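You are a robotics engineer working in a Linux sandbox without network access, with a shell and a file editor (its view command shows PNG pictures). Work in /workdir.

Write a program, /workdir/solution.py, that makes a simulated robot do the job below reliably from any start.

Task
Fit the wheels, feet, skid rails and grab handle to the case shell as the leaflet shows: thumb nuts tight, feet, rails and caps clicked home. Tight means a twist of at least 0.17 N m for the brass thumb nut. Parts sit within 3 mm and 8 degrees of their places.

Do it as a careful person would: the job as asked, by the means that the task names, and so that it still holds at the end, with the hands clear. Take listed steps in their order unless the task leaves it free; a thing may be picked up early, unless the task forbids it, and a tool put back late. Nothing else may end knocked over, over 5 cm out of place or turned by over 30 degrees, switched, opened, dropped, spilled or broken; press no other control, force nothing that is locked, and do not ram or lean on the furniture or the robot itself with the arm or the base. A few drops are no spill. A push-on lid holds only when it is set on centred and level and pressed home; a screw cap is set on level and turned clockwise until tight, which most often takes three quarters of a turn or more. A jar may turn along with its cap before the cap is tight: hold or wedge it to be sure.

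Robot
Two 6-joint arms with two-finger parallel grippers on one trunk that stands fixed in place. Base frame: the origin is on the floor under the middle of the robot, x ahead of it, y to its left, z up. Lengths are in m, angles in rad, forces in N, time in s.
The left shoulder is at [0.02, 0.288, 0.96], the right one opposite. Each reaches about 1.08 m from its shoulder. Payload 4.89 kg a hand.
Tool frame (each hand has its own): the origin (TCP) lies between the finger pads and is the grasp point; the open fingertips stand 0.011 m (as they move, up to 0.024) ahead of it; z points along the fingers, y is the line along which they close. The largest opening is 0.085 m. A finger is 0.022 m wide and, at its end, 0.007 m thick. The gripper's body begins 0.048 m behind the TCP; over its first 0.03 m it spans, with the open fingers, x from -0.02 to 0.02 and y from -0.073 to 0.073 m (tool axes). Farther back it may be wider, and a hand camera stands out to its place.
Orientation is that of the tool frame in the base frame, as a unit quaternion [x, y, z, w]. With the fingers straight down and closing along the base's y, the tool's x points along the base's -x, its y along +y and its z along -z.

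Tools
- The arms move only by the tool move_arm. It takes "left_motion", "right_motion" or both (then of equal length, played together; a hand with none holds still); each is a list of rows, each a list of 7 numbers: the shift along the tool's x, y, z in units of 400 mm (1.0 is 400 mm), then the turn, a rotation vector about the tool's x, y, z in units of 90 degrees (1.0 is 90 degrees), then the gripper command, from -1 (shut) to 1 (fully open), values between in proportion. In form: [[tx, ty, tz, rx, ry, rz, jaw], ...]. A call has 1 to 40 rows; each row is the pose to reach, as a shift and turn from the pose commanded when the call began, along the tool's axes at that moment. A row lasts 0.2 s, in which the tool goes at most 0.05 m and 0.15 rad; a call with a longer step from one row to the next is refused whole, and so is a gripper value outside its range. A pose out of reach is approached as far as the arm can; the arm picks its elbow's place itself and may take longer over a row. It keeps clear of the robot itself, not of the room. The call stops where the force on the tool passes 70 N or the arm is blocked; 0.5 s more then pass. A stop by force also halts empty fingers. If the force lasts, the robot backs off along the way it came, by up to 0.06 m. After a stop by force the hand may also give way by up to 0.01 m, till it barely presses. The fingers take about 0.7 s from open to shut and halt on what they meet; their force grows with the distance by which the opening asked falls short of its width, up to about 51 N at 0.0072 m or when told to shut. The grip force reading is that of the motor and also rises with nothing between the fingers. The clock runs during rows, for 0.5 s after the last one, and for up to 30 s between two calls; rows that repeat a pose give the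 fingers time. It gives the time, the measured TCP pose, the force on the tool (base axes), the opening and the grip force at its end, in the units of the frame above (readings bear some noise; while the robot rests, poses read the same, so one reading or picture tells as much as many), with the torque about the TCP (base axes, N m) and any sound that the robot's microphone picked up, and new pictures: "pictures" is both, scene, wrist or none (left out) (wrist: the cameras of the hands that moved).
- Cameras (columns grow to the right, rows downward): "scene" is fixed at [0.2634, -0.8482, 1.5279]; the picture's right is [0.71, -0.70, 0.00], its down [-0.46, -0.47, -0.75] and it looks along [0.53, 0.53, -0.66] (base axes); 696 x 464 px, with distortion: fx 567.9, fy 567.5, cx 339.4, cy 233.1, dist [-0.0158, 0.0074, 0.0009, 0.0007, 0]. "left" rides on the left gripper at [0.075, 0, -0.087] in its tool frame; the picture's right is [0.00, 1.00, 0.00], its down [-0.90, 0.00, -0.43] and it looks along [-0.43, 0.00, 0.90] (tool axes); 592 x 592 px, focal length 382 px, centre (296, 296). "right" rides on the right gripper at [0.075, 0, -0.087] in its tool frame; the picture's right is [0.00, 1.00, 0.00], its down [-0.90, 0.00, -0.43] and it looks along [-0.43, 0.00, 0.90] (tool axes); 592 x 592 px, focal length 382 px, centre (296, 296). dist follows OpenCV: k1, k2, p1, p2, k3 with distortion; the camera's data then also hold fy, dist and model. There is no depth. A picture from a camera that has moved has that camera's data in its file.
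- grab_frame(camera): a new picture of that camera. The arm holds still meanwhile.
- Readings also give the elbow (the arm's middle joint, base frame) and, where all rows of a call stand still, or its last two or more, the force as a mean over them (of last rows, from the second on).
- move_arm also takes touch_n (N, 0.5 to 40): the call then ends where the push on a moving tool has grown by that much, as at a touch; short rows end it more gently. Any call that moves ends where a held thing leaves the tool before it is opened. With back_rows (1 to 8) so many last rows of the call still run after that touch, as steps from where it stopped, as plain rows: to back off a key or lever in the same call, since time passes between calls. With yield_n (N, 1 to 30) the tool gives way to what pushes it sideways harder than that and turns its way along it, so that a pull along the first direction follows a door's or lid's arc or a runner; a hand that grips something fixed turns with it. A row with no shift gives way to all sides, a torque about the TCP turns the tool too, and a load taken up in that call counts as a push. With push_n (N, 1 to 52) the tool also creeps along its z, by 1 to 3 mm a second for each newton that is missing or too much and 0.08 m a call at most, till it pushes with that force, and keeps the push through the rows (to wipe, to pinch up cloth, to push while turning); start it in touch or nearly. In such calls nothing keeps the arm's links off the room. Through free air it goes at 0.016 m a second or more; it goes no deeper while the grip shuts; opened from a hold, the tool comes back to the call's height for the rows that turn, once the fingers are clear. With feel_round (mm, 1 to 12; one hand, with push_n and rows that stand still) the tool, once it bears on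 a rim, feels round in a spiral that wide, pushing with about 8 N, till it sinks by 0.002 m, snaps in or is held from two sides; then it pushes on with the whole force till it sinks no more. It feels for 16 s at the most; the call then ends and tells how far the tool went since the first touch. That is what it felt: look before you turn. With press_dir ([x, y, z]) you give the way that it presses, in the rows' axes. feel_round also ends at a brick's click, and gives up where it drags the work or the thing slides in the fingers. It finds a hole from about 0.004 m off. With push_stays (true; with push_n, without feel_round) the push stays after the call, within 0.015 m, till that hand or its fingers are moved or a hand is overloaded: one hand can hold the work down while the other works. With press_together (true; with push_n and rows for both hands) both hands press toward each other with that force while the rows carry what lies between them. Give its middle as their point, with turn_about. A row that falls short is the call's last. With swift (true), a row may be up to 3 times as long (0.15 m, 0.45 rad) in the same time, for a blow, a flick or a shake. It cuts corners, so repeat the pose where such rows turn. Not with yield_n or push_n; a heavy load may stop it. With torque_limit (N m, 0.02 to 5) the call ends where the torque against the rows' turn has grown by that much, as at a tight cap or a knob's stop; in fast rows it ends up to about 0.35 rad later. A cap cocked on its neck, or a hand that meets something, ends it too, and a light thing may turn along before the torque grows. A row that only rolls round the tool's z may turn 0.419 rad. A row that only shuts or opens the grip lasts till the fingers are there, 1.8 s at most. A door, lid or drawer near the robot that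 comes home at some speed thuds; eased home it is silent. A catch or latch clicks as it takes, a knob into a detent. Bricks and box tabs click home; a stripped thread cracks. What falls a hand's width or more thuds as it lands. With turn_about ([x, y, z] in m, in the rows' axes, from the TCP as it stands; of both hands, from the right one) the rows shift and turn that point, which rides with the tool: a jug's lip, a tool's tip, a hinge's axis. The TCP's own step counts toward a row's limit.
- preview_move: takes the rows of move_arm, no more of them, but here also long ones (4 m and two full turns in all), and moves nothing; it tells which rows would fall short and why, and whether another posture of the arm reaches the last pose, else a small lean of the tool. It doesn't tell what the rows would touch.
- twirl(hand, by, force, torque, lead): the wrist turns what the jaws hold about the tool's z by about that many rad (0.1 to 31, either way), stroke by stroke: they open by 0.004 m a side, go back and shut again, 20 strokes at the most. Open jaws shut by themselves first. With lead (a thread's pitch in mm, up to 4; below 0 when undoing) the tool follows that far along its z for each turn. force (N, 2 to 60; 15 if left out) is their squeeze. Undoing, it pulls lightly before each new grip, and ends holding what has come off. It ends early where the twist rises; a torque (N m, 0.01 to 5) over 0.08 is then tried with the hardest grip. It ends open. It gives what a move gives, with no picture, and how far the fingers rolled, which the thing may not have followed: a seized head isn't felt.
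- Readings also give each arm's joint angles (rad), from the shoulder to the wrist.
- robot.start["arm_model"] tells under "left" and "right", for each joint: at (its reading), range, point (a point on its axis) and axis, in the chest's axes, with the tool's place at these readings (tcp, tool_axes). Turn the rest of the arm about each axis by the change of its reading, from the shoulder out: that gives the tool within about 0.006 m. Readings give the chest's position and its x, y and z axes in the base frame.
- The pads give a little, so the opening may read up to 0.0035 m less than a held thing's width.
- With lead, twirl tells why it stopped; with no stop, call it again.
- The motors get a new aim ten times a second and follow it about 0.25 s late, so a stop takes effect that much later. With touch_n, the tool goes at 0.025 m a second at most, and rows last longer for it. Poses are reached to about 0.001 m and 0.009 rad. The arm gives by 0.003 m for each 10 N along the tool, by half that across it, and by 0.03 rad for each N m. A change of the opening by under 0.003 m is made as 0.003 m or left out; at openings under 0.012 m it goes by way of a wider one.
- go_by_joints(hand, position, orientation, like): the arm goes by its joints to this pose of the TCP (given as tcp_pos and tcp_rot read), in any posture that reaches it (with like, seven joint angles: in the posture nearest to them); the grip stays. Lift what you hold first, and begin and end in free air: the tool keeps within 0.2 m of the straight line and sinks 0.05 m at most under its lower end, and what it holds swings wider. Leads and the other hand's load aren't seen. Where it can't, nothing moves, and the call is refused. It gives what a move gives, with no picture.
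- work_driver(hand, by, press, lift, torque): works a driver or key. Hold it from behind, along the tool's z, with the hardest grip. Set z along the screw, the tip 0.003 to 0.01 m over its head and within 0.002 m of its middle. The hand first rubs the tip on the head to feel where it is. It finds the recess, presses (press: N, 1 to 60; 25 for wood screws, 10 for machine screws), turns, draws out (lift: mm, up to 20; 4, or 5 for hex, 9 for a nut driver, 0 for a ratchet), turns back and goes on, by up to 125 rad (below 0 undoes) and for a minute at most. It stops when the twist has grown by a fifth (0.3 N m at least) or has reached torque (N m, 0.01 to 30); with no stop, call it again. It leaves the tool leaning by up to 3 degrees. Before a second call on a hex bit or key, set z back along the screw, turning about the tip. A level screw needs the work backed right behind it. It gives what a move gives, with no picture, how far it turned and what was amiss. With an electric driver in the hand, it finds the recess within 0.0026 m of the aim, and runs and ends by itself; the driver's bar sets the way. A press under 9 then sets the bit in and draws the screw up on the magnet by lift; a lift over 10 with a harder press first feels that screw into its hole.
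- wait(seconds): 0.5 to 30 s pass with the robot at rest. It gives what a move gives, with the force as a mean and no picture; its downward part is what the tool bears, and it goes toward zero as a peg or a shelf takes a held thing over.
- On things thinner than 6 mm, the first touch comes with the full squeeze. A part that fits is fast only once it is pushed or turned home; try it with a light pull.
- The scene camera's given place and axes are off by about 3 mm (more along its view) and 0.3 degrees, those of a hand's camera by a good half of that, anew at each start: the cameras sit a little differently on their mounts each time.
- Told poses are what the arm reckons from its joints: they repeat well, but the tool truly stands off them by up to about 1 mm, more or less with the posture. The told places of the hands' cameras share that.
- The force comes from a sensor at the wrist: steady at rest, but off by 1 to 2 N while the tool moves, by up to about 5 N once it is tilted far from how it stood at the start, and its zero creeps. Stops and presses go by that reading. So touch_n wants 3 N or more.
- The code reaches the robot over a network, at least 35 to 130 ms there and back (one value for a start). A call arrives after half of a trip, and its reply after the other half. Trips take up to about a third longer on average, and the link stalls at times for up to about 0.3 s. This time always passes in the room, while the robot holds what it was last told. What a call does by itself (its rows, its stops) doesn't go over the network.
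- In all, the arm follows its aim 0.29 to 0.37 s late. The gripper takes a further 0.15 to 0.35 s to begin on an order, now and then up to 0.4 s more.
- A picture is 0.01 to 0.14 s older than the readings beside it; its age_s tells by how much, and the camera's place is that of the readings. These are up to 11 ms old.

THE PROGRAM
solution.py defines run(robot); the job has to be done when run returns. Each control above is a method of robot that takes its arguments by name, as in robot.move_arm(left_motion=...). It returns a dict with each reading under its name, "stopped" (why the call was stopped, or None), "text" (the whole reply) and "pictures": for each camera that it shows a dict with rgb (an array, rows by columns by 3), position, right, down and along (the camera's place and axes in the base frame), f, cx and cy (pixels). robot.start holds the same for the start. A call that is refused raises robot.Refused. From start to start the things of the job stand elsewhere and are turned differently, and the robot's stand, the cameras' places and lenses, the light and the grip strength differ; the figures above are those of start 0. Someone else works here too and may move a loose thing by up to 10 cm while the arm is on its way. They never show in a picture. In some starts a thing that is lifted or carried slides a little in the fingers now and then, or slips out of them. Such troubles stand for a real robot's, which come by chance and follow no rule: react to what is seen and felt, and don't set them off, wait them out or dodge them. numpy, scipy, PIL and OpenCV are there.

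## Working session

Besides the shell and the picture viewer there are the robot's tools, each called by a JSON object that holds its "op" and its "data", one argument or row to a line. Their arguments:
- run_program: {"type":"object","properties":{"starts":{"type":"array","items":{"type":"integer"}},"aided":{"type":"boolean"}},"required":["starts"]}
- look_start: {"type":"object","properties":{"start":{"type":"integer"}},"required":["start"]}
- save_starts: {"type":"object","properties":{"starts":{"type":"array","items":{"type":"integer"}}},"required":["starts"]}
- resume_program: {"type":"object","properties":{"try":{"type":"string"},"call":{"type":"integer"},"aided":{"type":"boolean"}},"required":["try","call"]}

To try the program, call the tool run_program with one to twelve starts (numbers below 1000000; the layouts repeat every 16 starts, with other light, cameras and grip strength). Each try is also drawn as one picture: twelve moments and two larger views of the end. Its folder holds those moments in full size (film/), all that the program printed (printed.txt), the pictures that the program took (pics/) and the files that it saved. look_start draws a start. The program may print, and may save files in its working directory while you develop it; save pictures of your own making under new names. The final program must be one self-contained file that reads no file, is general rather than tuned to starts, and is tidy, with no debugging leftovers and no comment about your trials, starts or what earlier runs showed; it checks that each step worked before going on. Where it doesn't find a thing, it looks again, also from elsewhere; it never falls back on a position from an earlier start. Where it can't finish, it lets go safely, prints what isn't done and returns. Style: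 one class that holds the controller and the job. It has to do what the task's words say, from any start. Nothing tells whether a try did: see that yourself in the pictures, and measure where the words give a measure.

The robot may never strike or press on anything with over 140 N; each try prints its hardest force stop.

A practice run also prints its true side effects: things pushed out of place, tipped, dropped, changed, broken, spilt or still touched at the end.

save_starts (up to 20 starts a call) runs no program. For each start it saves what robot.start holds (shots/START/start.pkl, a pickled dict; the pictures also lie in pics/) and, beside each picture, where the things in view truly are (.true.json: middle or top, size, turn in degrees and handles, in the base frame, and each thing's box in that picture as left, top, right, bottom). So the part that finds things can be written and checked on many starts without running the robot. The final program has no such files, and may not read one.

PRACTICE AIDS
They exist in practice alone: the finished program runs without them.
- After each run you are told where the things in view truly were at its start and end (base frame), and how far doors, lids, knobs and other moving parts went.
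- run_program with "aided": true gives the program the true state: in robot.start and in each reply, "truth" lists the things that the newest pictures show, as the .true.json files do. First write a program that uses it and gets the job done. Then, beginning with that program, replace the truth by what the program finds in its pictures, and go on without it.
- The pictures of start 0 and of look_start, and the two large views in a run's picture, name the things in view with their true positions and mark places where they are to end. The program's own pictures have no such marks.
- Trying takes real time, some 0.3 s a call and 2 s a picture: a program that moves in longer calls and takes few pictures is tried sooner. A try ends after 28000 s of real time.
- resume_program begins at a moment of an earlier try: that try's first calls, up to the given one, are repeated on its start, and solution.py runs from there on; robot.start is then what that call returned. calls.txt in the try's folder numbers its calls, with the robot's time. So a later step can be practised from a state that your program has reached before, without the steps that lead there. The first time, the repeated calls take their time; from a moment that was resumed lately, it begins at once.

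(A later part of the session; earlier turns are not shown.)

```bash
cd /workdir; sed -n '/DROP cap/,$p' runs/040_start66/log.txt | grep -v "shell fits\|^    [a-z]" | head -32 | cut -c1-200; sed -n '/DROP cap/,$p' runs/040_start66/log.txt | grep  "^    [a-z]" | sed -n 1,24p | grep -v "housing\|keeper \|wheel  "; ls runs/040_start66/pics | wc -l
```

```text
DROP cap [0.2  0.06 0.14]
  [698] move_arm: heard: thud
Setback: dropped on purpose
[712 2352s] missing [('cap', 1)]
[717 2379s] identify cap [ 0.9  -0.09  0.75] => 0.91/0.91 [0. 1. 0.] | 0.67/0.61[-0.   0.7  0.7] 0.65/0.57[ 0.1 -0.8 -0.6]
[717 2379s] identified cap e0.91 c0.91 [0. 0. 0.] [0. 0. 0.] 
[717 2379s] ===== survey
[717 2379s] shift cap right 3.106 from [-0.97 -0.26  0.  ] to [-0.42 -0.    0.91] tilt 33.226
[718 2396s] seen cap e0.92 c1.00 [-0.07  0.63  0.  ] [ 0.   -0.   -0.39] 
[720 2404s] near cap e0.79 c0.98 [ 0.59 -0.96 -0.  ] [-0.    0.    0.37] 
[721 2405s] down to grasp stopped in row 4 TOUCH 24.506
Setback: the fingers met something beside the cap
[734 2458s] missing []
[734 2458s] ===== survey
[734 2458s] shift cap right 3.106 from [0.97 0.26 0.  ] to [0.42 0.   0.91] tilt 33.226
[737 2475s] seen cap e0.92 c1.00 [-0.73  0.52  0.  ] [ 0.   -0.   -0.76] 
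[739 2483s] near cap e0.83 c0.99 [ 0.57 -0.76 -0.  ] [-0.   0.   0.3] 
[740 2485s] down to grasp stopped in row 5 TOUCH 18.906
Setback: the fingers met something beside the cap
[753 2538s] missing []
[753 2538s] ===== survey
[753 2538s] shift cap right 3.106 from [0.97 0.26 0.  ] to [0.42 0.   0.91] tilt 33.226
[756 2556s] seen cap e0.91 c0.99 [-0.44  1.02  0.  ] [ 0.   -0.   -0.39] 
[758 2563s] near cap e0.80 c0.97 [ 0.54 -0.99 -0.  ] [-0.    0.    0.34] 
[759 2565s] down to grasp stopped in row 6 TOUCH 18.706
Setback: the fingers met something beside the cap
[771 2617s] missing []
[771 2617s] ===== survey
[771 2617s] shift cap right 3.106 from [ 0.97  0.26 -0.  ] to [0.42 0.   0.91] tilt 33.226
[774 2634s] seen cap e0.92 c1.00 [-0.23  0.46  0.  ] [ 0.   -0.   -0.36] 
[776 2642s] near cap e0.78 c0.97 [ 0.47 -0.64 -0.  ] [-0.    0.    0.33] 
[777 2644s] down to grasp stopped in row 6 TOUCH 19.006
    shell        0.85 up  1.00 [741.3  60.3 785.5] -74.0
    thumb nut    0.90 up  1.00 [755.4 -76.7 829.6] -132.3
    thumb nut    0.82 up  1.00 [680.7 183.8 829.6] 19.6
    thumb nut    0.90 up  1.00 [780.9 212.5 829.6] 47.8
    thumb nut    0.92 up  1.00 [855.5 -48.  829.6] 47.3
    foot         0.88 up  1.00 [630.9 169.6 813. ] 136.0
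    foot         0.75 up  1.00 [705.6 -90.9 813. ] -89.0
    rail         0.90 up  1.00 [748.2 137.7 787.8] -74.0
    rail         0.87 up  1.00 [788.2  -1.7 787.8] -74.0
    handle       0.78 up  1.00 [675.8  41.5 796.7] -74.0
    cap          0.91 up  1.00 [690.8 -10.6 792.5] -74.0
    wheel rack   0.00 up  1.00 [1050.1 -279.   746. ] 91.2
    cap          0.91 up  0.00 [901.1 -89.5 749. ] -38.1
    shell        0.88 up  1.00 [741.4  60.4 785.5] -73.9
982
```

```bash
cd /workdir; sed -n '/DROP keeper/,/plan thumb/p' runs/040_start74/log.txt | grep -v "shell fits\|^    [a-z]\|identified\|duel" | cut -c1-210 | head -70
```

```text
DROP keeper [ 0.14 -0.04  0.14]
Setback: dropped on purpose
[209 810s] missing [('keeper', 1)]
[213 827s] identify keeper [0.79 0.23 0.75] => 0.82/0.81 [-0. -0.  1.] | 0.70/0.44[-0.3  0.   1. ] 0.70/0.44[ 0.3  0.  -1. ]
[213 827s] ===== survey
[213 827s] plan keeper left 0.401 lean 0.0
[215 849s] seen keeper e0.75 c0.97 [-0.21 -0.14  0.  ] [ 0.   -0.   -0.04] 
[216 852s] near keeper e0.62 c0.91 [ 0.17 -0.34  0.  ] [-0.   -0.    0.04] 
[217 854s] down to grasp None 0.133
[218 856s] gripped keeper e0.71 c0.82 [1.27 1.21 0.34] [-0.19 -0.37  0.07] open 40.1
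[219 860s] in hand keeper e0.83 c0.87 [0.35 0.54 0.01] [ 0.03  0.27 -0.12] open 40.1
[219 860s] shell shell e0.78 c0.99 [-0.28  0.83  0.  ] [0.   0.   0.24] 
[221 864s] in hand keeper e0.80 c0.85 [-0.16 -0.29  0.03] [-0.22 -0.06  0.09] open 40.1
[221 864s] shell shell e0.62 c1.00 [ 0.39 -0.3   0.  ] [0.   0.   0.71] 
[223 867s] off [-0.58 -0.   14.77]
  [224] move_arm: stops so far: 1, the hardest at 84 N | stopped in row 3 (left hand): the force on the tool passed its limit at 84 N (the readings are from after the stop); the commanded pose is now the measur
[224 868s] down keeper stopped in row 3 (left hand): the force on the tool passed its limit at 84 N (the readings are from after the stop); the commanded pose is now the measured one [ 0.86 -0.23 18.07]
  [225] move_arm: stops so far: 1, the hardest at 84 N
  [226] move_arm: stops so far: 1, the hardest at 84 N
[226 870s] in hand keeper e0.36 c0.73 [-1.88  0.79 -9.2 ] [-0.05 -9.82 -0.19] open 22.1
[226 870s] shell shell e0.73 c1.00 [-1.14 -0.1   0.  ] [ 0.    0.   -0.15] 
  [227] move_arm: stops so far: 1, the hardest at 84 N
  [228] move_arm: stops so far: 1, the hardest at 84 N
[228 873s] off [ 1.58  0.15 14.66]
  [229] move_arm: stops so far: 1, the hardest at 84 N
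[229 874s] down keeper stopped in row 4 TOUCH [ 1.62 -0.34  9.15]
  [230] move_arm: stops so far: 1, the hardest at 84 N
  [231] move_arm: stops so far: 1, the hardest at 84 N
[231 878s] in hand keeper e0.43 c0.69 [0.49 0.67 2.28] [0.28 0.77 0.23] open 22.1
[231 878s] shell shell e0.89 c1.00 [-0.3   0.06  0.  ] [0.   0.   0.38] 
  [232] move_arm: stops so far: 1, the hardest at 84 N
  [233] move_arm: stops so far: 1, the hardest at 84 N
[233 880s] off [ 0.07  0.08 16.7 ]
  [234] move_arm: stops so far: 1, the hardest at 84 N
[234 882s] down keeper stopped in row 4 TOUCH [ 0.26  0.34 14.51]
  [235] move_arm: stops so far: 1, the hardest at 84 N
  [236] move_arm: stops so far: 1, the hardest at 84 N
[236 884s] in hand keeper e0.46 c0.69 [-0.58  0.4  -0.  ] [-0.26  0.67  0.18] open 22.1
[236 884s] shell shell e0.91 c1.00 [-0.91  0.23  0.  ] [0.   0.   0.45] 
  [237] move_arm: stops so far: 1, the hardest at 84 N
  [238] move_arm: stops so far: 1, the hardest at 84 N
[238 887s] off [ 0.75  1.62 13.83]
  [239] move_arm: stops so far: 1, the hardest at 84 N
[239 888s] down keeper stopped in row 4 TOUCH [ 0.84  1.41 11.36]
  [240] move_arm: stops so far: 1, the hardest at 84 N
  [241] move_arm: stops so far: 1, the hardest at 84 N
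[241 891s] in hand keeper e0.42 c0.67 [-0.23  0.13  1.29] [-0.01  1.77  0.2 ] open 22.1
[241 891s] shell shell e0.88 c1.00 [-0.29 -0.39  0.  ] [0.   0.   0.15] 
  [242] move_arm: stops so far: 1, the hardest at 84 N
  [243] move_arm: stops so far: 1, the hardest at 84 N
[243 894s] off [-0.5  -0.2  16.98]
  [244] move_arm: stops so far: 1, the hardest at 84 N
[244 895s] down keeper stopped in row 3 TOUCH [-0.15  0.19 15.97]
  [245] move_arm: stops so far: 1, the hardest at 84 N
  [246] move_arm: stops so far: 1, the hardest at 84 N
[246 898s] in hand keeper e0.43 c0.66 [-1.81  0.24  1.33] [0.09 3.09 0.44] open 22.1
[246 898s] shell shell e0.88 c1.00 [-0.28 -0.23  0.  ] [0.   0.   0.33] 
  [247] move_arm: stops so far: 1, the hardest at 84 N
  [248] move_arm: stops so far: 1, the hardest at 84 N
[248 900s] off [-0.66  0.68 14.27]
  [249] move_arm: stops so far: 1, the hardest at 84 N
[249 902s] down keeper stopped in row 3 TOUCH [-0.65  0.87 14.11]
  [250] move_arm: stops so far: 1, the hardest at 84 N
  [251] move_arm: stops so far: 1, the hardest at 84 N
[251 904s] in hand keeper e0.64 c0.86 [  0.97  -0.76 -11.6 ] [ 0.24 -4.01  0.23] open 22.1
[251 904s] shell shell e0.80 c0.99 [-0.02  0.09  0.  ] [0. 0. 0.] 
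  [252] move_arm: stops so far: 1, the hardest at 84 N
  [253] move_arm: stops so far: 1, the hardest at 84 N
[253 907s] off [ 0.73 -1.31 14.46]
  [254] move_arm: stops so far: 1, the hardest at 84 N
```

```bash
cd /workdir && ls && wc -l src/*.py && cat build.py
```

```text
bak_028
bak_035
base.py
build.py
cal.py
dev.py
dev_034.py
devwrap.py
e.py
ed.py
fin.py
idt.py
kin_test.py
lg.sh
lint.py
meas.py
o0.txt
pics
q.py
q2.py
runs
shots
sl.py
solution.py
src
st.py
start0
t.py
t2.py
t3.py
t4.py
t5.py
t6.py
t7.py
t8.py
t9.py
v
vt.py
x1.py
x2.py
x3.py
x4.py
x5.py
x6.py
x7.py
x8.py
x9.py
   212 src/a_geo.py
    90 src/b_arm.py
   185 src/c_kit.py
   341 src/d_see.py
   153 src/e_plan.py
   439 src/f_job.py
   613 src/g_job.py
  2033 total
"""build.py final | build.py [exp.py] [state file]"""
import sys,glob,base64,re
src=''.join(open(f).read() for f in sorted(glob.glob('src/*.py')))
a=sys.argv[1:]
if a==['final']:
    out=''.join(l for l in src.splitlines(True) if not l.rstrip().endswith('# DEV'))
else:
    exp=[x for x in a if x.endswith('.py')]; st=[x for x in a if x.endswith('.z')]
    out=src+open('devwrap.py').read()
    out+='STATE=%r\nFIRST=%d\n'%((base64.b64encode(open(st[0],'rb').read()).decode(),int(re.search(r'_(\d+)\.z',st[0])[1])) if st else ('',0))
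    out+=open(exp[0]).read() if exp else 'def run(robot):\n    job = make(robot); t = _time.process_time(); job.work(); print("cpu", _time.process_time() - t)\n'
open('solution.py','w').write(out); compile(out,'s','exec'); print(len(out.splitlines()),'lines')
```

```bash
cd /workdir && cat src/f_job.py
```

```text
# ---------------------------------------------------------------- the controller and the job

PATIENCE = 20
ON_TABLE = np.array([1, 1, 0, 0, 0, 0.5])
PARKED = {'left': upright_tool((0.45, 0.55, 1.05)), 'right': upright_tool((0.45, -0.55, 1.05))}
LOOKOUTS = {'right': [(0.69, -0.08, -45, 0), (0.76, -0.08, 40, 10), (0.69, -0.33, 45, 0), (0.8, -0.33, -35, 12),
                      (0.69, -0.6, -45, 0), (0.78, -0.6, 35, 10)],
            'left': [(0.69, 0.16, -45, 0), (0.78, 0.1, 40, 12), (0.69, 0.42, 45, 0), (0.79, 0.38, -35, 12)]}


class CaseFitter:
    class Setback(Exception):
        """A step didn't go as planned."""

    def __init__(self, robot):
        self.robot = robot
        self.tool, self.opening, self.jaw = {}, {}, dict.fromkeys(HANDS, 1.0)
        self.mount_error = dict.fromkeys(HANDS, np.eye(4))
        self.gain, self.calibrated, self.in_doubt = {}, False, True
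        self.surveys = self.wall = 0
        self.shell = self.held = self.table = self.leaflet = self.berth = None
        self.loose, self.racks, self.fitted, self.clicks, self.used_spots, self.vain_looks = [], [], [], [], [], {}
        self.note(robot.start)

    # ------------------------------------------------------------ moving

    def note(self, reply):
        """Takes in a reply. Where a click was heard, it keeps the places of the fingertips on the shell."""
        self.reply = reply
        clicked = any(text.startswith('heard') and ('snap' in text or 'click' in text)
                      for text in reply['text'].splitlines())
        for hand in HANDS:
            self.tool[hand] = frame(reply[hand + '_tcp_pos'], Rotation.from_quat(reply[hand + '_tcp_rot']).as_matrix())
            self.opening[hand] = reply[hand + '_opening']
            if clicked and self.shell:
                self.clicks.append(apply(inverse(self.shell.pose) @ self.tool[hand], EZ * fingertip(0)))
        return reply

    def play(self, hand, rows, **options):
        """Plays rows of one hand's motion. Gives the reason if it is stopped on the way."""
        reason = self.note(self.robot.move_arm(**{hand + '_motion': np.array(rows).tolist()}, **options))['stopped']
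        if reason and 'left the tool' in reason:
            raise self.Setback(f'a part slipped from the {hand} hand')
        return reason

    def follow(self, hand, poses, pictures='none', **options):
        """Moves the tool through poses. Gives the reason if it is stopped on the way."""
        poses = list(poses)
        while poses:
            back, previous, rows = inverse(self.tool[hand]), self.tool[hand], []
            while poses and len(rows) < 40 and np.linalg.norm(turn_vector((back @ previous)[:3, :3])) < 1.5:
                previous, *further = line(previous, poses[0])
                if not further:
                    poses.pop(0)
                step = back @ previous
                rows.append([*step[:3, 3] / 0.4, *turn_vector(step[:3, :3]) / (math.pi / 2), self.jaw[hand]])
            reason = self.play(hand, rows, pictures='none' if poses else pictures, **options)
            if reason:
                return reason
        return None

    def move(self, hand, poses, **options):
        """Moves through free air."""
        reason = self.follow(hand, poses, **options)
        if reason:
            raise self.Setback(f'the {hand} hand was stopped: {reason}')

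    def set_opening(self, hand, opening):
        """Sets the opening that the next rows ask for."""
        self.jaw[hand] = min(2 * opening / FULL_OPENING - 1, 1.0)

    def open_to(self, hand, opening):
        self.set_opening(hand, opening)
        self.follow(hand, [self.tool[hand]])

    def rise(self, hand, height):
        self.move(hand, [within_reach(hand, pose)
                         for pose in line(self.tool[hand], shifted(self.tool[hand], EZ * height), 12 * MM)])

    def route(self, hand, goal):
        """A way up, across and down to a tool pose, as low as the things on the table allow."""
        heights = np.maximum(grown(self.heights(), 8), TABLE + 60 * MM) + 14 * MM
        heights[:, :self.wall] = 2
        asked = (self.jaw[hand] + 1) / 2 * FULL_OPENING
        points = np.vstack([*hand_points(self.opening[hand]), *hand_points(asked)])[::3]
        if self.held:
            points = np.vstack([points, apply(self.held.hold, self.held.sort.body.points[::5])])
        for height in max(self.tool[hand][2, 3], goal[2, 3]) + np.arange(15) * 0.02:
            up, down = ([within_reach(hand, pose) for pose in line(end, shifted(end, EZ * (height - end[2, 3])), 0.03)]
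                        for end in (self.tool[hand], goal))
            first, last = arm_posture(hand, np.array([up[-1], down[-1]]))[0]
            count = 3 * math.ceil(max(np.linalg.norm(up[-1][:3, 3] - down[-1][:3, 3]) / 0.04,
                                      np.abs(last - first).max() / 0.11, 0.5))
            across = [tool_pose(hand, joints) for joints in np.linspace(first, last, count + 1)]
            where = placed_points(hand, np.array(across), points)
            if (where[..., 2] > heights[cells(where)]).all():
                return up + [up[-1]] + across[3::3] + down[::-1] + [goal]
        raise self.Setback(f'no free way for the {hand} hand')

    def way_to(self, hand, goal):
        """Sends the other hand aside and gives this hand's route."""
        other = HANDS[hand == 'left']
        if np.linalg.norm(self.tool[other][:3, 3] - PARKED[other][:3, 3]) > 0.02:
            self.move(other, self.route(other, PARKED[other]))
        return self.route(hand, goal)

    def look(self, hand, poses=()):
        """Moves through the poses, comes to rest and gives the hand camera's view."""
        poses = list(poses) or [self.tool[hand]]
        self.move(hand, poses + poses[-1:] * 2, pictures='wrist')
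        picture = self.reply['pictures'][hand]
        view = Record(hand=hand, pose=camera_pose(picture) @ self.mount_error[hand], f=picture['f'],
                      centre=np.array([picture['cx'], picture['cy']]) - 0.5, rgb=picture['rgb'],
                      image=GAMMA[picture['rgb']], tool=self.tool[hand],
                      gripper=gripper_body(max(round(self.opening[hand] / MM), 0)))
        if self.gain:
            self.label(view)
        return view

    def look_at(self, hand, point, near, distance, sight=-EZ):
        """Looks at a point as nearly along a line of sight as the arm can, in a posture like that of a tool pose, and
        from farther off only if it has to."""
        angles = lattice((-180, -45), (165, 45), 15) * DEGREE
        attitudes = np.array([upright_tool((0, 0, 0), yaw, lean) for yaw, lean in angles])
        slants = np.arccos(np.minimum(sight @ attitudes[:, :3, :3] @ CLEAR_SIGHT, 1))
        maps = self.room(self.heights() + 10 * MM)
        for further in np.arange(5) * 0.07:
            options = shifted(attitudes, point - attitudes[:, :3, :3] @ ((distance + further) * CLEAR_SIGHT + CAMERA))
            change = np.abs(arm_posture(hand, options)[0] - arm_posture(hand, near)[0]).sum(1)
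            costs = np.where(reachable(hand, options), 2 * slants + 0.3 * change, np.inf)
            costs += crowding(hand, options, hand_points(FULL_OPENING), maps)
            if np.isfinite(costs.min()):
                return self.look(hand, self.way_to(hand, options[costs.argmin()]))
        raise self.Setback('no place to look from')

    # ------------------------------------------------------------ what is where

    def things(self):
        """Every known thing that isn't held, the fitted ones at their seats."""
        assembly = [self.shell, *self.fitted] if self.shell else []
        for part in assembly[1:]:
            part.pose = self.shell.pose @ part.seat
        return [thing for thing in [*assembly, *self.racks, *self.loose] if thing is not self.held]

    def heights(self, without=()):
        """The map of how high things stand."""
        if self.shell is None:
            return np.full(MAP_SHAPE, TABLE + 0.15, np.float32)
        heights = TABLE + self.leaflet
        for thing in self.things():
            if not any(thing is other for other in without):
                stamp(heights, thing.sort.body, thing.pose)
        return heights

    def room(self, heights):
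        """The map of heights with the wall beside the table, widened by each margin."""
        heights = np.where(np.arange(MAP_SHAPE[1]) < self.wall + 10, np.float32(2), heights)
        return [grown(heights, reach) for reach, _ in MARGINS]

    def screens(self, thing):
        """The bodies that may hide a thing."""
        screens = [(other.sort.body, other.pose, 0.4 * MM) for other in self.things() if other is not thing]
        if self.held and self.held is not thing:
            screens.append((self.held.sort.body, self.tool[self.held.hand] @ self.held.hold, MM))
        return screens

    def label(self, view):
        view.labels = colour_labels(view.rgb, self.gain[view.hand])
        view.labels[grown(silhouette(view, view.gripper, view.tool), 4) > 0] = UNSEEN

    def balance(self, views):
        """Takes each camera's colour cast from the table."""
        for hand in HANDS:
            colours = np.vstack([from_above(view, view.rgb[:340], TABLE)[150:330:3, 150:720:3].reshape(-1, 3)
                                 for view in views if view.hand == hand]).astype(float)
            plain = colours[(colours.min(1) > 60) & (colours.min(1) > 0.6 * colours.max(1))]
            self.gain[hand] = (TABLE_COLOUR / np.median(plain, axis=0)).astype(np.float32)
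        for view in views:
            self.label(view)

    def map_room(self, views):
        """Finds the table's top, the heights of the leaflet on it, and how far the arm may swing past its right end."""
        every = range(BLUE, WOOD + 1)
        self.table = largest_patch(grown((colour_share(views, (BLUE, TEAL), every, TABLE) > 0.6).astype(np.uint8), -2))
        paper = largest_patch((colour_share(views, (WHITE, GREY), every, TABLE) > 0.6) & (grown(self.table, -6) > 0))
        self.wall = max(int(self.table.any(0).argmax() - 0.12 / CELL), 1)
        behind = np.maximum.accumulate(paper, axis=0)
        self.leaflet = grown(np.minimum(np.cumsum(behind, axis=0) * 2.5 * CELL, 0.3).astype(np.float32), 2)

    def measure(self, views, thing, *searches, enough=1, **options):
        """Fits a thing in the views that show most of it, with one search after the other, each a doubt and a spread
        in pixels. Gives its pose and how well it matches."""
        body, screens = thing.sort.body, self.screens(thing)
        shown = [len(visible_edges(view, body, thing.pose, screens)) for view in views]
        views = [views[k] for k in np.argsort(shown)[::-1][:3] if shown[k] >= max(8, 0.3 * max(shown))]
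        best, best_match = thing.pose, 0
        for doubt, spread in searches if views else ():
            pose, edges = fit_pose(views, body, thing.pose, doubt, screens, spread=spread, **options)
            match = (edges + colour_match(views, thing.sort, pose, screens)) / 2
            if match > best_match + 0.025:
                best, best_match = pose, match
                self.last_fit = (views, body, pose, screens, edges, 2 * match - edges)  # DEV
            if match > enough:
                break
        return best, best_match

    def guesses(self, views, sort, resting, area, rise=0):
        """Things of one sort that the views may show resting in one way, each fitted and rated."""
        for guess in likely_poses(views, sort, resting, area):
            middle = apply(guess, sort.body.middle)
            same_both_ways = sort is not SHELL and abs(resting[2, 2]) > 0.999
            for angle in range(0, 180, 45) if sort is WHEEL else (0,) if same_both_ways else (0, 180):
                thing = Record(sort=sort, pose=turned(guess, EZ * angle * DEGREE, middle))
                spread = 3 + (70 + 30 * rise) * sort.body.radius
                thing.pose, thing.match = self.measure(views, thing, ((10, 10, rise, 0, 0, 5), spread),
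                                                       ((10, 10, rise, 0, 0, 10), spread + 10), enough=0.75)
                yield thing

    def find(self, views, sorts, area):
        """The missing things of some sorts that the views show within an area, resting as they came."""
        candidates = []
        for sort in sorted(sorts, key=lambda sort: -sort.body.radius):
            own_views = self.unexplained(views, sort) if self.shell else views
            for thing in list(self.guesses(own_views, sort, sort.comes, area)):
                candidates.append(thing)
                if thing.match > 0.7:
                    area = area & ~grown(footprint(sort.body, thing.pose), 2)
        found, taken = [], np.zeros(MAP_SHAPE, np.uint8)
        for thing in sorted(candidates, key=lambda candidate: -candidate.match):
            own = footprint(thing.sort.body, thing.pose)
            wanted = self.missing(thing.sort) > sum(other.sort is thing.sort for other in found)
            if thing.match > 0.5 and wanted and taken[own > 0].mean() < 0.25:
                found.append(thing)
                taken |= own
        self.candidates = candidates  # DEV
        return found

    def missing(self, sort):
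        return sort.count - sum(part.sort is sort for part in self.loose + self.fitted)

    def still_there(self, views, thing):
        pose, thing.match = self.measure(views, thing, (3 * ON_TABLE, 6))
        if thing.match > 0.58:
            thing.pose = pose
        return thing.match > 0.58

    def find_shell(self, views):
        """Finds the shell; later on, wherever it may have been moved to with what is fitted to it."""
        if self.shell is None:
            shells = self.find(views, [SHELL], self.table)
            if not shells:
                raise self.Setback('the shell is not to be seen')
            self.shell, = shells
            return
        shell, last, fits = self.shell, self.shell.pose, []
        for start in [last, *likely_poses(views, SHELL, SHELL.comes, self.table)]:
            shell.pose = start @ HALF_TURN[int(start[:3, 0] @ last[:3, 0] < 0)]
            for search in (10 * ON_TABLE, 16), (2 * ON_TABLE, 5):
                shell.pose, match = self.measure(views, shell, search)
            fits.append((shell.pose, match))
        self.dev('shell fits', [(round(m, 2), ((p - last)[:2, 3] * 1000).round(1)) for p, m in fits])  # DEV
        shell.pose, shell.match = max(fits, key=lambda fit: fit[1])
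        if shell.match < 0.6:
            shell.pose = last
            raise self.Setback('the shell is not to be seen')

    def unexplained(self, views, sort, margin=25):
        """The views without the known things that share a part's colours, and without the room beyond a margin of so
        many cells round the table."""
        area, rest_of_views = grown(self.table & (self.leaflet == 0), margin), []
        for view in views:
            shown = in_picture(view, area) | silhouette(view, SHELL.body, self.shell.pose)
            labels = np.where(shown | (view.labels == BLUE), view.labels, UNSEEN).astype(np.uint8)
            for thing in self.things():
                if {*sort.colours} & {*thing.sort.colours}:
                    explained = np.isin(labels, [*thing.sort.colours, *{*sort.colours} & {*thing.sort.trim}])
                    labels[(grown(silhouette(view, thing.sort.body, thing.pose), 2) > 0) & explained] = UNSEEN
            rest_of_views.append(Record(**{**vars(view), 'labels': labels}))
        return rest_of_views

    def strays(self, views, sort):
        """The middles of patches in a part's colour that no known thing explains, the largest first."""
        views = self.unexplained(views, sort, -2)
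        ground = np.minimum(self.heights([*self.loose, *self.fitted]), TABLE + SHELL_TOP * MM)
        patches = []
        for height in TABLE + np.array([8, 22, 48, 66, 88]) * MM:
            share = colour_share(views, sort.colours, (BLUE, WOOD, TEAL), height)
            zone = self.table & (self.leaflet == 0) & (height > ground) & (height < ground + 55 * MM)
            _, _, sizes, middles = cv2.connectedComponentsWithStats(grown((share > 0.55) & zone, -1))
            patches += [(size[-1], np.r_[middle[::-1] * CELL + MAP_CORNER, height])
                        for size, middle in zip(sizes[1:], middles[1:])]
        points = []
        self.patches = []  # DEV
        for _, point in sorted(patches, key=lambda patch: -patch[0]):
            if all(np.linalg.norm((point - other)[:2]) > max(sort.body.radius, 25 * MM) for other in points):
                points.append(point)
                self.patches.append((_, point))  # DEV
        return points

    def identify(self, sort, point, expected=()):
        """Looks at a place from several sides. Gives the part of this sort that lies there in any way, or None."""
        hand = nearest_hand(point)
        self.set_opening(hand, FULL_OPENING)
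        views = [self.look_at(hand, point, self.tool[hand], 0.17 + 1.3 * sort.body.radius, sight) for sight in SIGHTS]
        return self.recognise(self.unexplained(views, sort), sort, point, expected)

    def refined(self, views, sort, pose):
        """Things fitted from a rough pose: in any attitude and, if that is nearly a way of resting, in that way."""
        free = Record(sort=sort, pose=pose, bonus=-0.05)
        free.pose, free.match = self.measure(views, free, ((2, 2, 2, 3, 3, 3), 5), ((5, 5, 5, 10, 10, 10), 12),
                                             ((8, 8, 10, 20, 20, 20), 25))
        ups = [symmetry[:3, :3] @ resting[2, :3] for resting in sort.rests for symmetry in sort.spins]
        up = free.pose[:3, :3] @ max(ups, key=lambda way: way @ free.pose[2, :3])
        if up[2] < math.cos(10 * DEGREE):
            return [free]
        level = Record(sort=sort, pose=turned(free.pose, swing(up, EZ), middle_of(free)), bonus=0)
        above = apply(level.pose, sort.body.vertices)[:, 2].min() - TABLE
        on_table = -6 * MM < above < 2.5 * MM
        level.pose[2, 3] -= above * on_table
        level.pose, level.match = self.measure(views, level, ((2, 2, 0 if on_table else 2, 0, 0, 1), 4))
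        return [free, level]

    @staticmethod
    def rated(views, thing, bounds):
        """Rates a guess by its match, less for edges that it leaves unexplained and for lying above or within the
        ground, which is given by its upper and lower bounds."""
        sort = thing.sort
        points = apply(thing.pose, np.vstack([sort.body.points, sort.body.vertices]))
        afloat, sunk = ((points[:, 2] - heights[cells(points)]).min() / MM for heights in bounds)
        thing.rating = (thing.match + thing.bonus - 0.03 * np.clip(max(afloat, -sunk) - 1.2, 0, 4)
                        + 0.02 * same_way_up(sort, sort.comes, thing.pose)
                        - 0.3 * (stray_edges(views, sort.body, thing.pose) if thing.match > 0.4 else 1))
        return thing

    def recognise(self, views, sort, point, expected=()):
        """The part of a sort that the views show near a point: in one of the expected poses, at rest in another way or
        leaning on something. None if there is none."""
        area = np.zeros(MAP_SHAPE, np.uint8)
        area[cells(point)] = 1
        area = grown(area, round((25 * MM + sort.body.radius / 2) / CELL))
        ground = self.heights()
        levels = np.unique(np.round(np.percentile(ground[area > 0] - TABLE, (15, 50, 85), method='lower'), 2))
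        at_rest = [thing for resting in sort.rests for level in levels
                   for thing in self.guesses(views, sort, shifted(resting, EZ * level), area, 4)]
        poses = [thing.pose for thing in sorted(at_rest, key=lambda thing: -thing.match)[:6]]
        poses += [*expected, *tumbled_poses(views, sort, point)]
        bounds, guesses = (grown(ground, 1), grown(ground, -2)), []
        for angle in (90, 45, 0):
            guesses += [self.rated(views, thing, bounds) for pose in poses for thing in self.refined(views, sort, pose)]
            first = max(guesses, key=lambda thing: thing.rating).pose
            poses = [turned(first, axis * degrees * DEGREE, apply(first, sort.body.middle))
                     for axis in first[:3, :2].T for degrees in range(0, 360, angle or 360)]
        self.last_guesses = guesses  # DEV
        best, *rivals = sorted(guesses, key=lambda thing: -thing.rating)
        for rival in rivals:
            if rival.rating > best.rating - 0.1 and not same_way_up(sort, rival.pose, best.pose):
                screens = self.screens(rival)
                holds, gains = (thing.rating + 0.25 * telling_edges(views, sort.body, thing.pose, other.pose, screens)
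                                for thing, other in ((best, rival), (rival, best)))
                self.dev('  duel', best.pose[2, :3].round(1), (holds - best.rating) * 4, rival.pose[2, :3].round(1), (gains - rival.rating) * 4)  # DEV
                best = rival if gains > holds else best
        self.dev('identify', sort.name, point, f'=> {best.match:.2f}/{best.rating:.2f}', best.pose[2, :3].round(2), '|', *[f'{t.match:.2f}/{t.rating:.2f}{t.pose[2, :3].round(1)}' for t in sorted(guesses, key=lambda t: -t.rating) if not same_way_up(sort, t.pose, best.pose)][:2])  # DEV
        self.last_fit = (views, sort.body, best.pose, self.screens(best), best.match, best.rating); self.dev_fit('identified', best, best.pose, 0)  # DEV
        return best if best.match > 0.63 else None

    def search(self, views):
        """Finds missing parts wherever and however they lie. Places that were looked at in vain come last."""
        for sort in sorted(STEPS, key=lambda sort: -sort.body.radius):
            vain = self.vain_looks.setdefault(sort.name, [])
            before, allowed = len(vain), self.missing(sort) + 2
            while self.missing(sort) and len(vain) < before + allowed:
                points = [point for point in self.strays(views, sort)
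                          if stretch(nearest_hand(point), point) < 1.15 and not count_near(point, vain[before:])]
                if not points:
                    break
                point = min(points, key=lambda point: count_near(point, vain))
                part = self.identify(sort, point)
                known = [middle_of(other) for other in self.things() if other.sort is sort]
                if part and all(np.linalg.norm(middle_of(part) - middle) > 12 * MM for middle in known):
                    self.loose.append(part)
                else:
                    vain.append(point)

    def calibrate(self, views):
        """Finds how each camera sits on its mount, so that all views agree on where the things are."""
        things = [self.shell, *self.loose]
        told = [view.pose for view in views]
        doubt = np.r_[np.tile(np.repeat([2 * MM, 0.2 * DEGREE], 3), 2),
                      np.tile(np.repeat([0.25 * MM, 0.04 * DEGREE], 3), len(views)), np.ones(3 * len(things))]
        errors, first_thing = np.zeros(len(doubt)), 12 + 6 * len(views)
        for spread in (5, 4, 3, 2, 1.5, 1.5):
            normal, pull = np.diag(doubt ** -2.0), -errors / doubt ** 2
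            for v, view in enumerate(views):
                camera = twist_map(view.pose[:3, :3], view.pose[:3, 3])
                for t, thing in enumerate(things):
                    index = visible_edges(view, thing.sort.body, thing.pose, self.screens(thing))
                    rows, offsets, _ = edge_equations(view, thing.sort.body, thing.pose, index, spread)
                    own = twist_map(np.eye(3), thing.pose[:3, 3])[:, [0, 1, 5]]
                    rows = rows @ np.c_[-camera, -camera, own] * (1 if thing is self.shell else 0.5)
                    where = np.r_[6 * HANDS.index(view.hand) + np.arange(6), 12 + 6 * v + np.arange(6),
                                  first_thing + 3 * t + np.arange(3)]
                    normal[np.ix_(where, where)] += rows.T @ rows
                    pull[where] += rows.T @ offsets * (1 if thing is self.shell else 0.5)
            normal[first_thing + 2::3, first_thing + 2::3] += np.eye(len(things)) * 400
            step = np.linalg.solve(normal, pull)
            errors[:first_thing] += step[:first_thing]
            for thing, (x, y, yaw) in zip(things, step[first_thing:].reshape(-1, 3)):
                thing.pose = shifted(turned(thing.pose, EZ * yaw, thing.pose[:3, 3]), (x, y, 0))
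            mounts = [frame(error[:3], turn(error[3:])) for error in errors[:first_thing].reshape(-1, 6)]
            self.mount_error = dict(zip(HANDS, mounts))
            for view, pose, own_error in zip(views, told, mounts[2:]):
                view.pose = pose @ self.mount_error[view.hand] @ own_error
        self.calibrated = True
        self.dev('mount', errors[:12] * 1000, 'per view', errors[12:first_thing].reshape(-1, 6).std(0) * 1000)  # DEV

    def survey(self):
        """Looks over the whole table, from slightly other places each time, and takes stock."""
        views, aside = [], 30 * MM * math.sin(2.4 * self.surveys)
        for hand, lookouts in LOOKOUTS.items():
            self.set_opening(hand, FULL_OPENING)
            for x, y, yaw, lean in lookouts:
                tool = upright_tool((x, y + aside, 1.05), yaw * DEGREE + 10 * aside, lean * DEGREE)
                views.append(self.look(hand, self.way_to(hand, tool)))
        self.surveys += 1
        if not self.gain:
            self.balance(views)
        self.map_room(views)
        self.racks = find_racks(views, self.table & (self.leaflet == 0))
        self.find_shell(views)
        if not self.calibrated:
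            self.loose = self.find(views, STEPS, grown(self.table & (self.leaflet == 0), -8))
            self.calibrate(views)
        self.loose = [part for part in self.loose if self.still_there(views, part)]
        self.dev('missing', [(sort.name, self.missing(sort)) for sort in STEPS if self.missing(sort)])  # DEV
        self.search(views)
        self.dev_things()  # DEV
```

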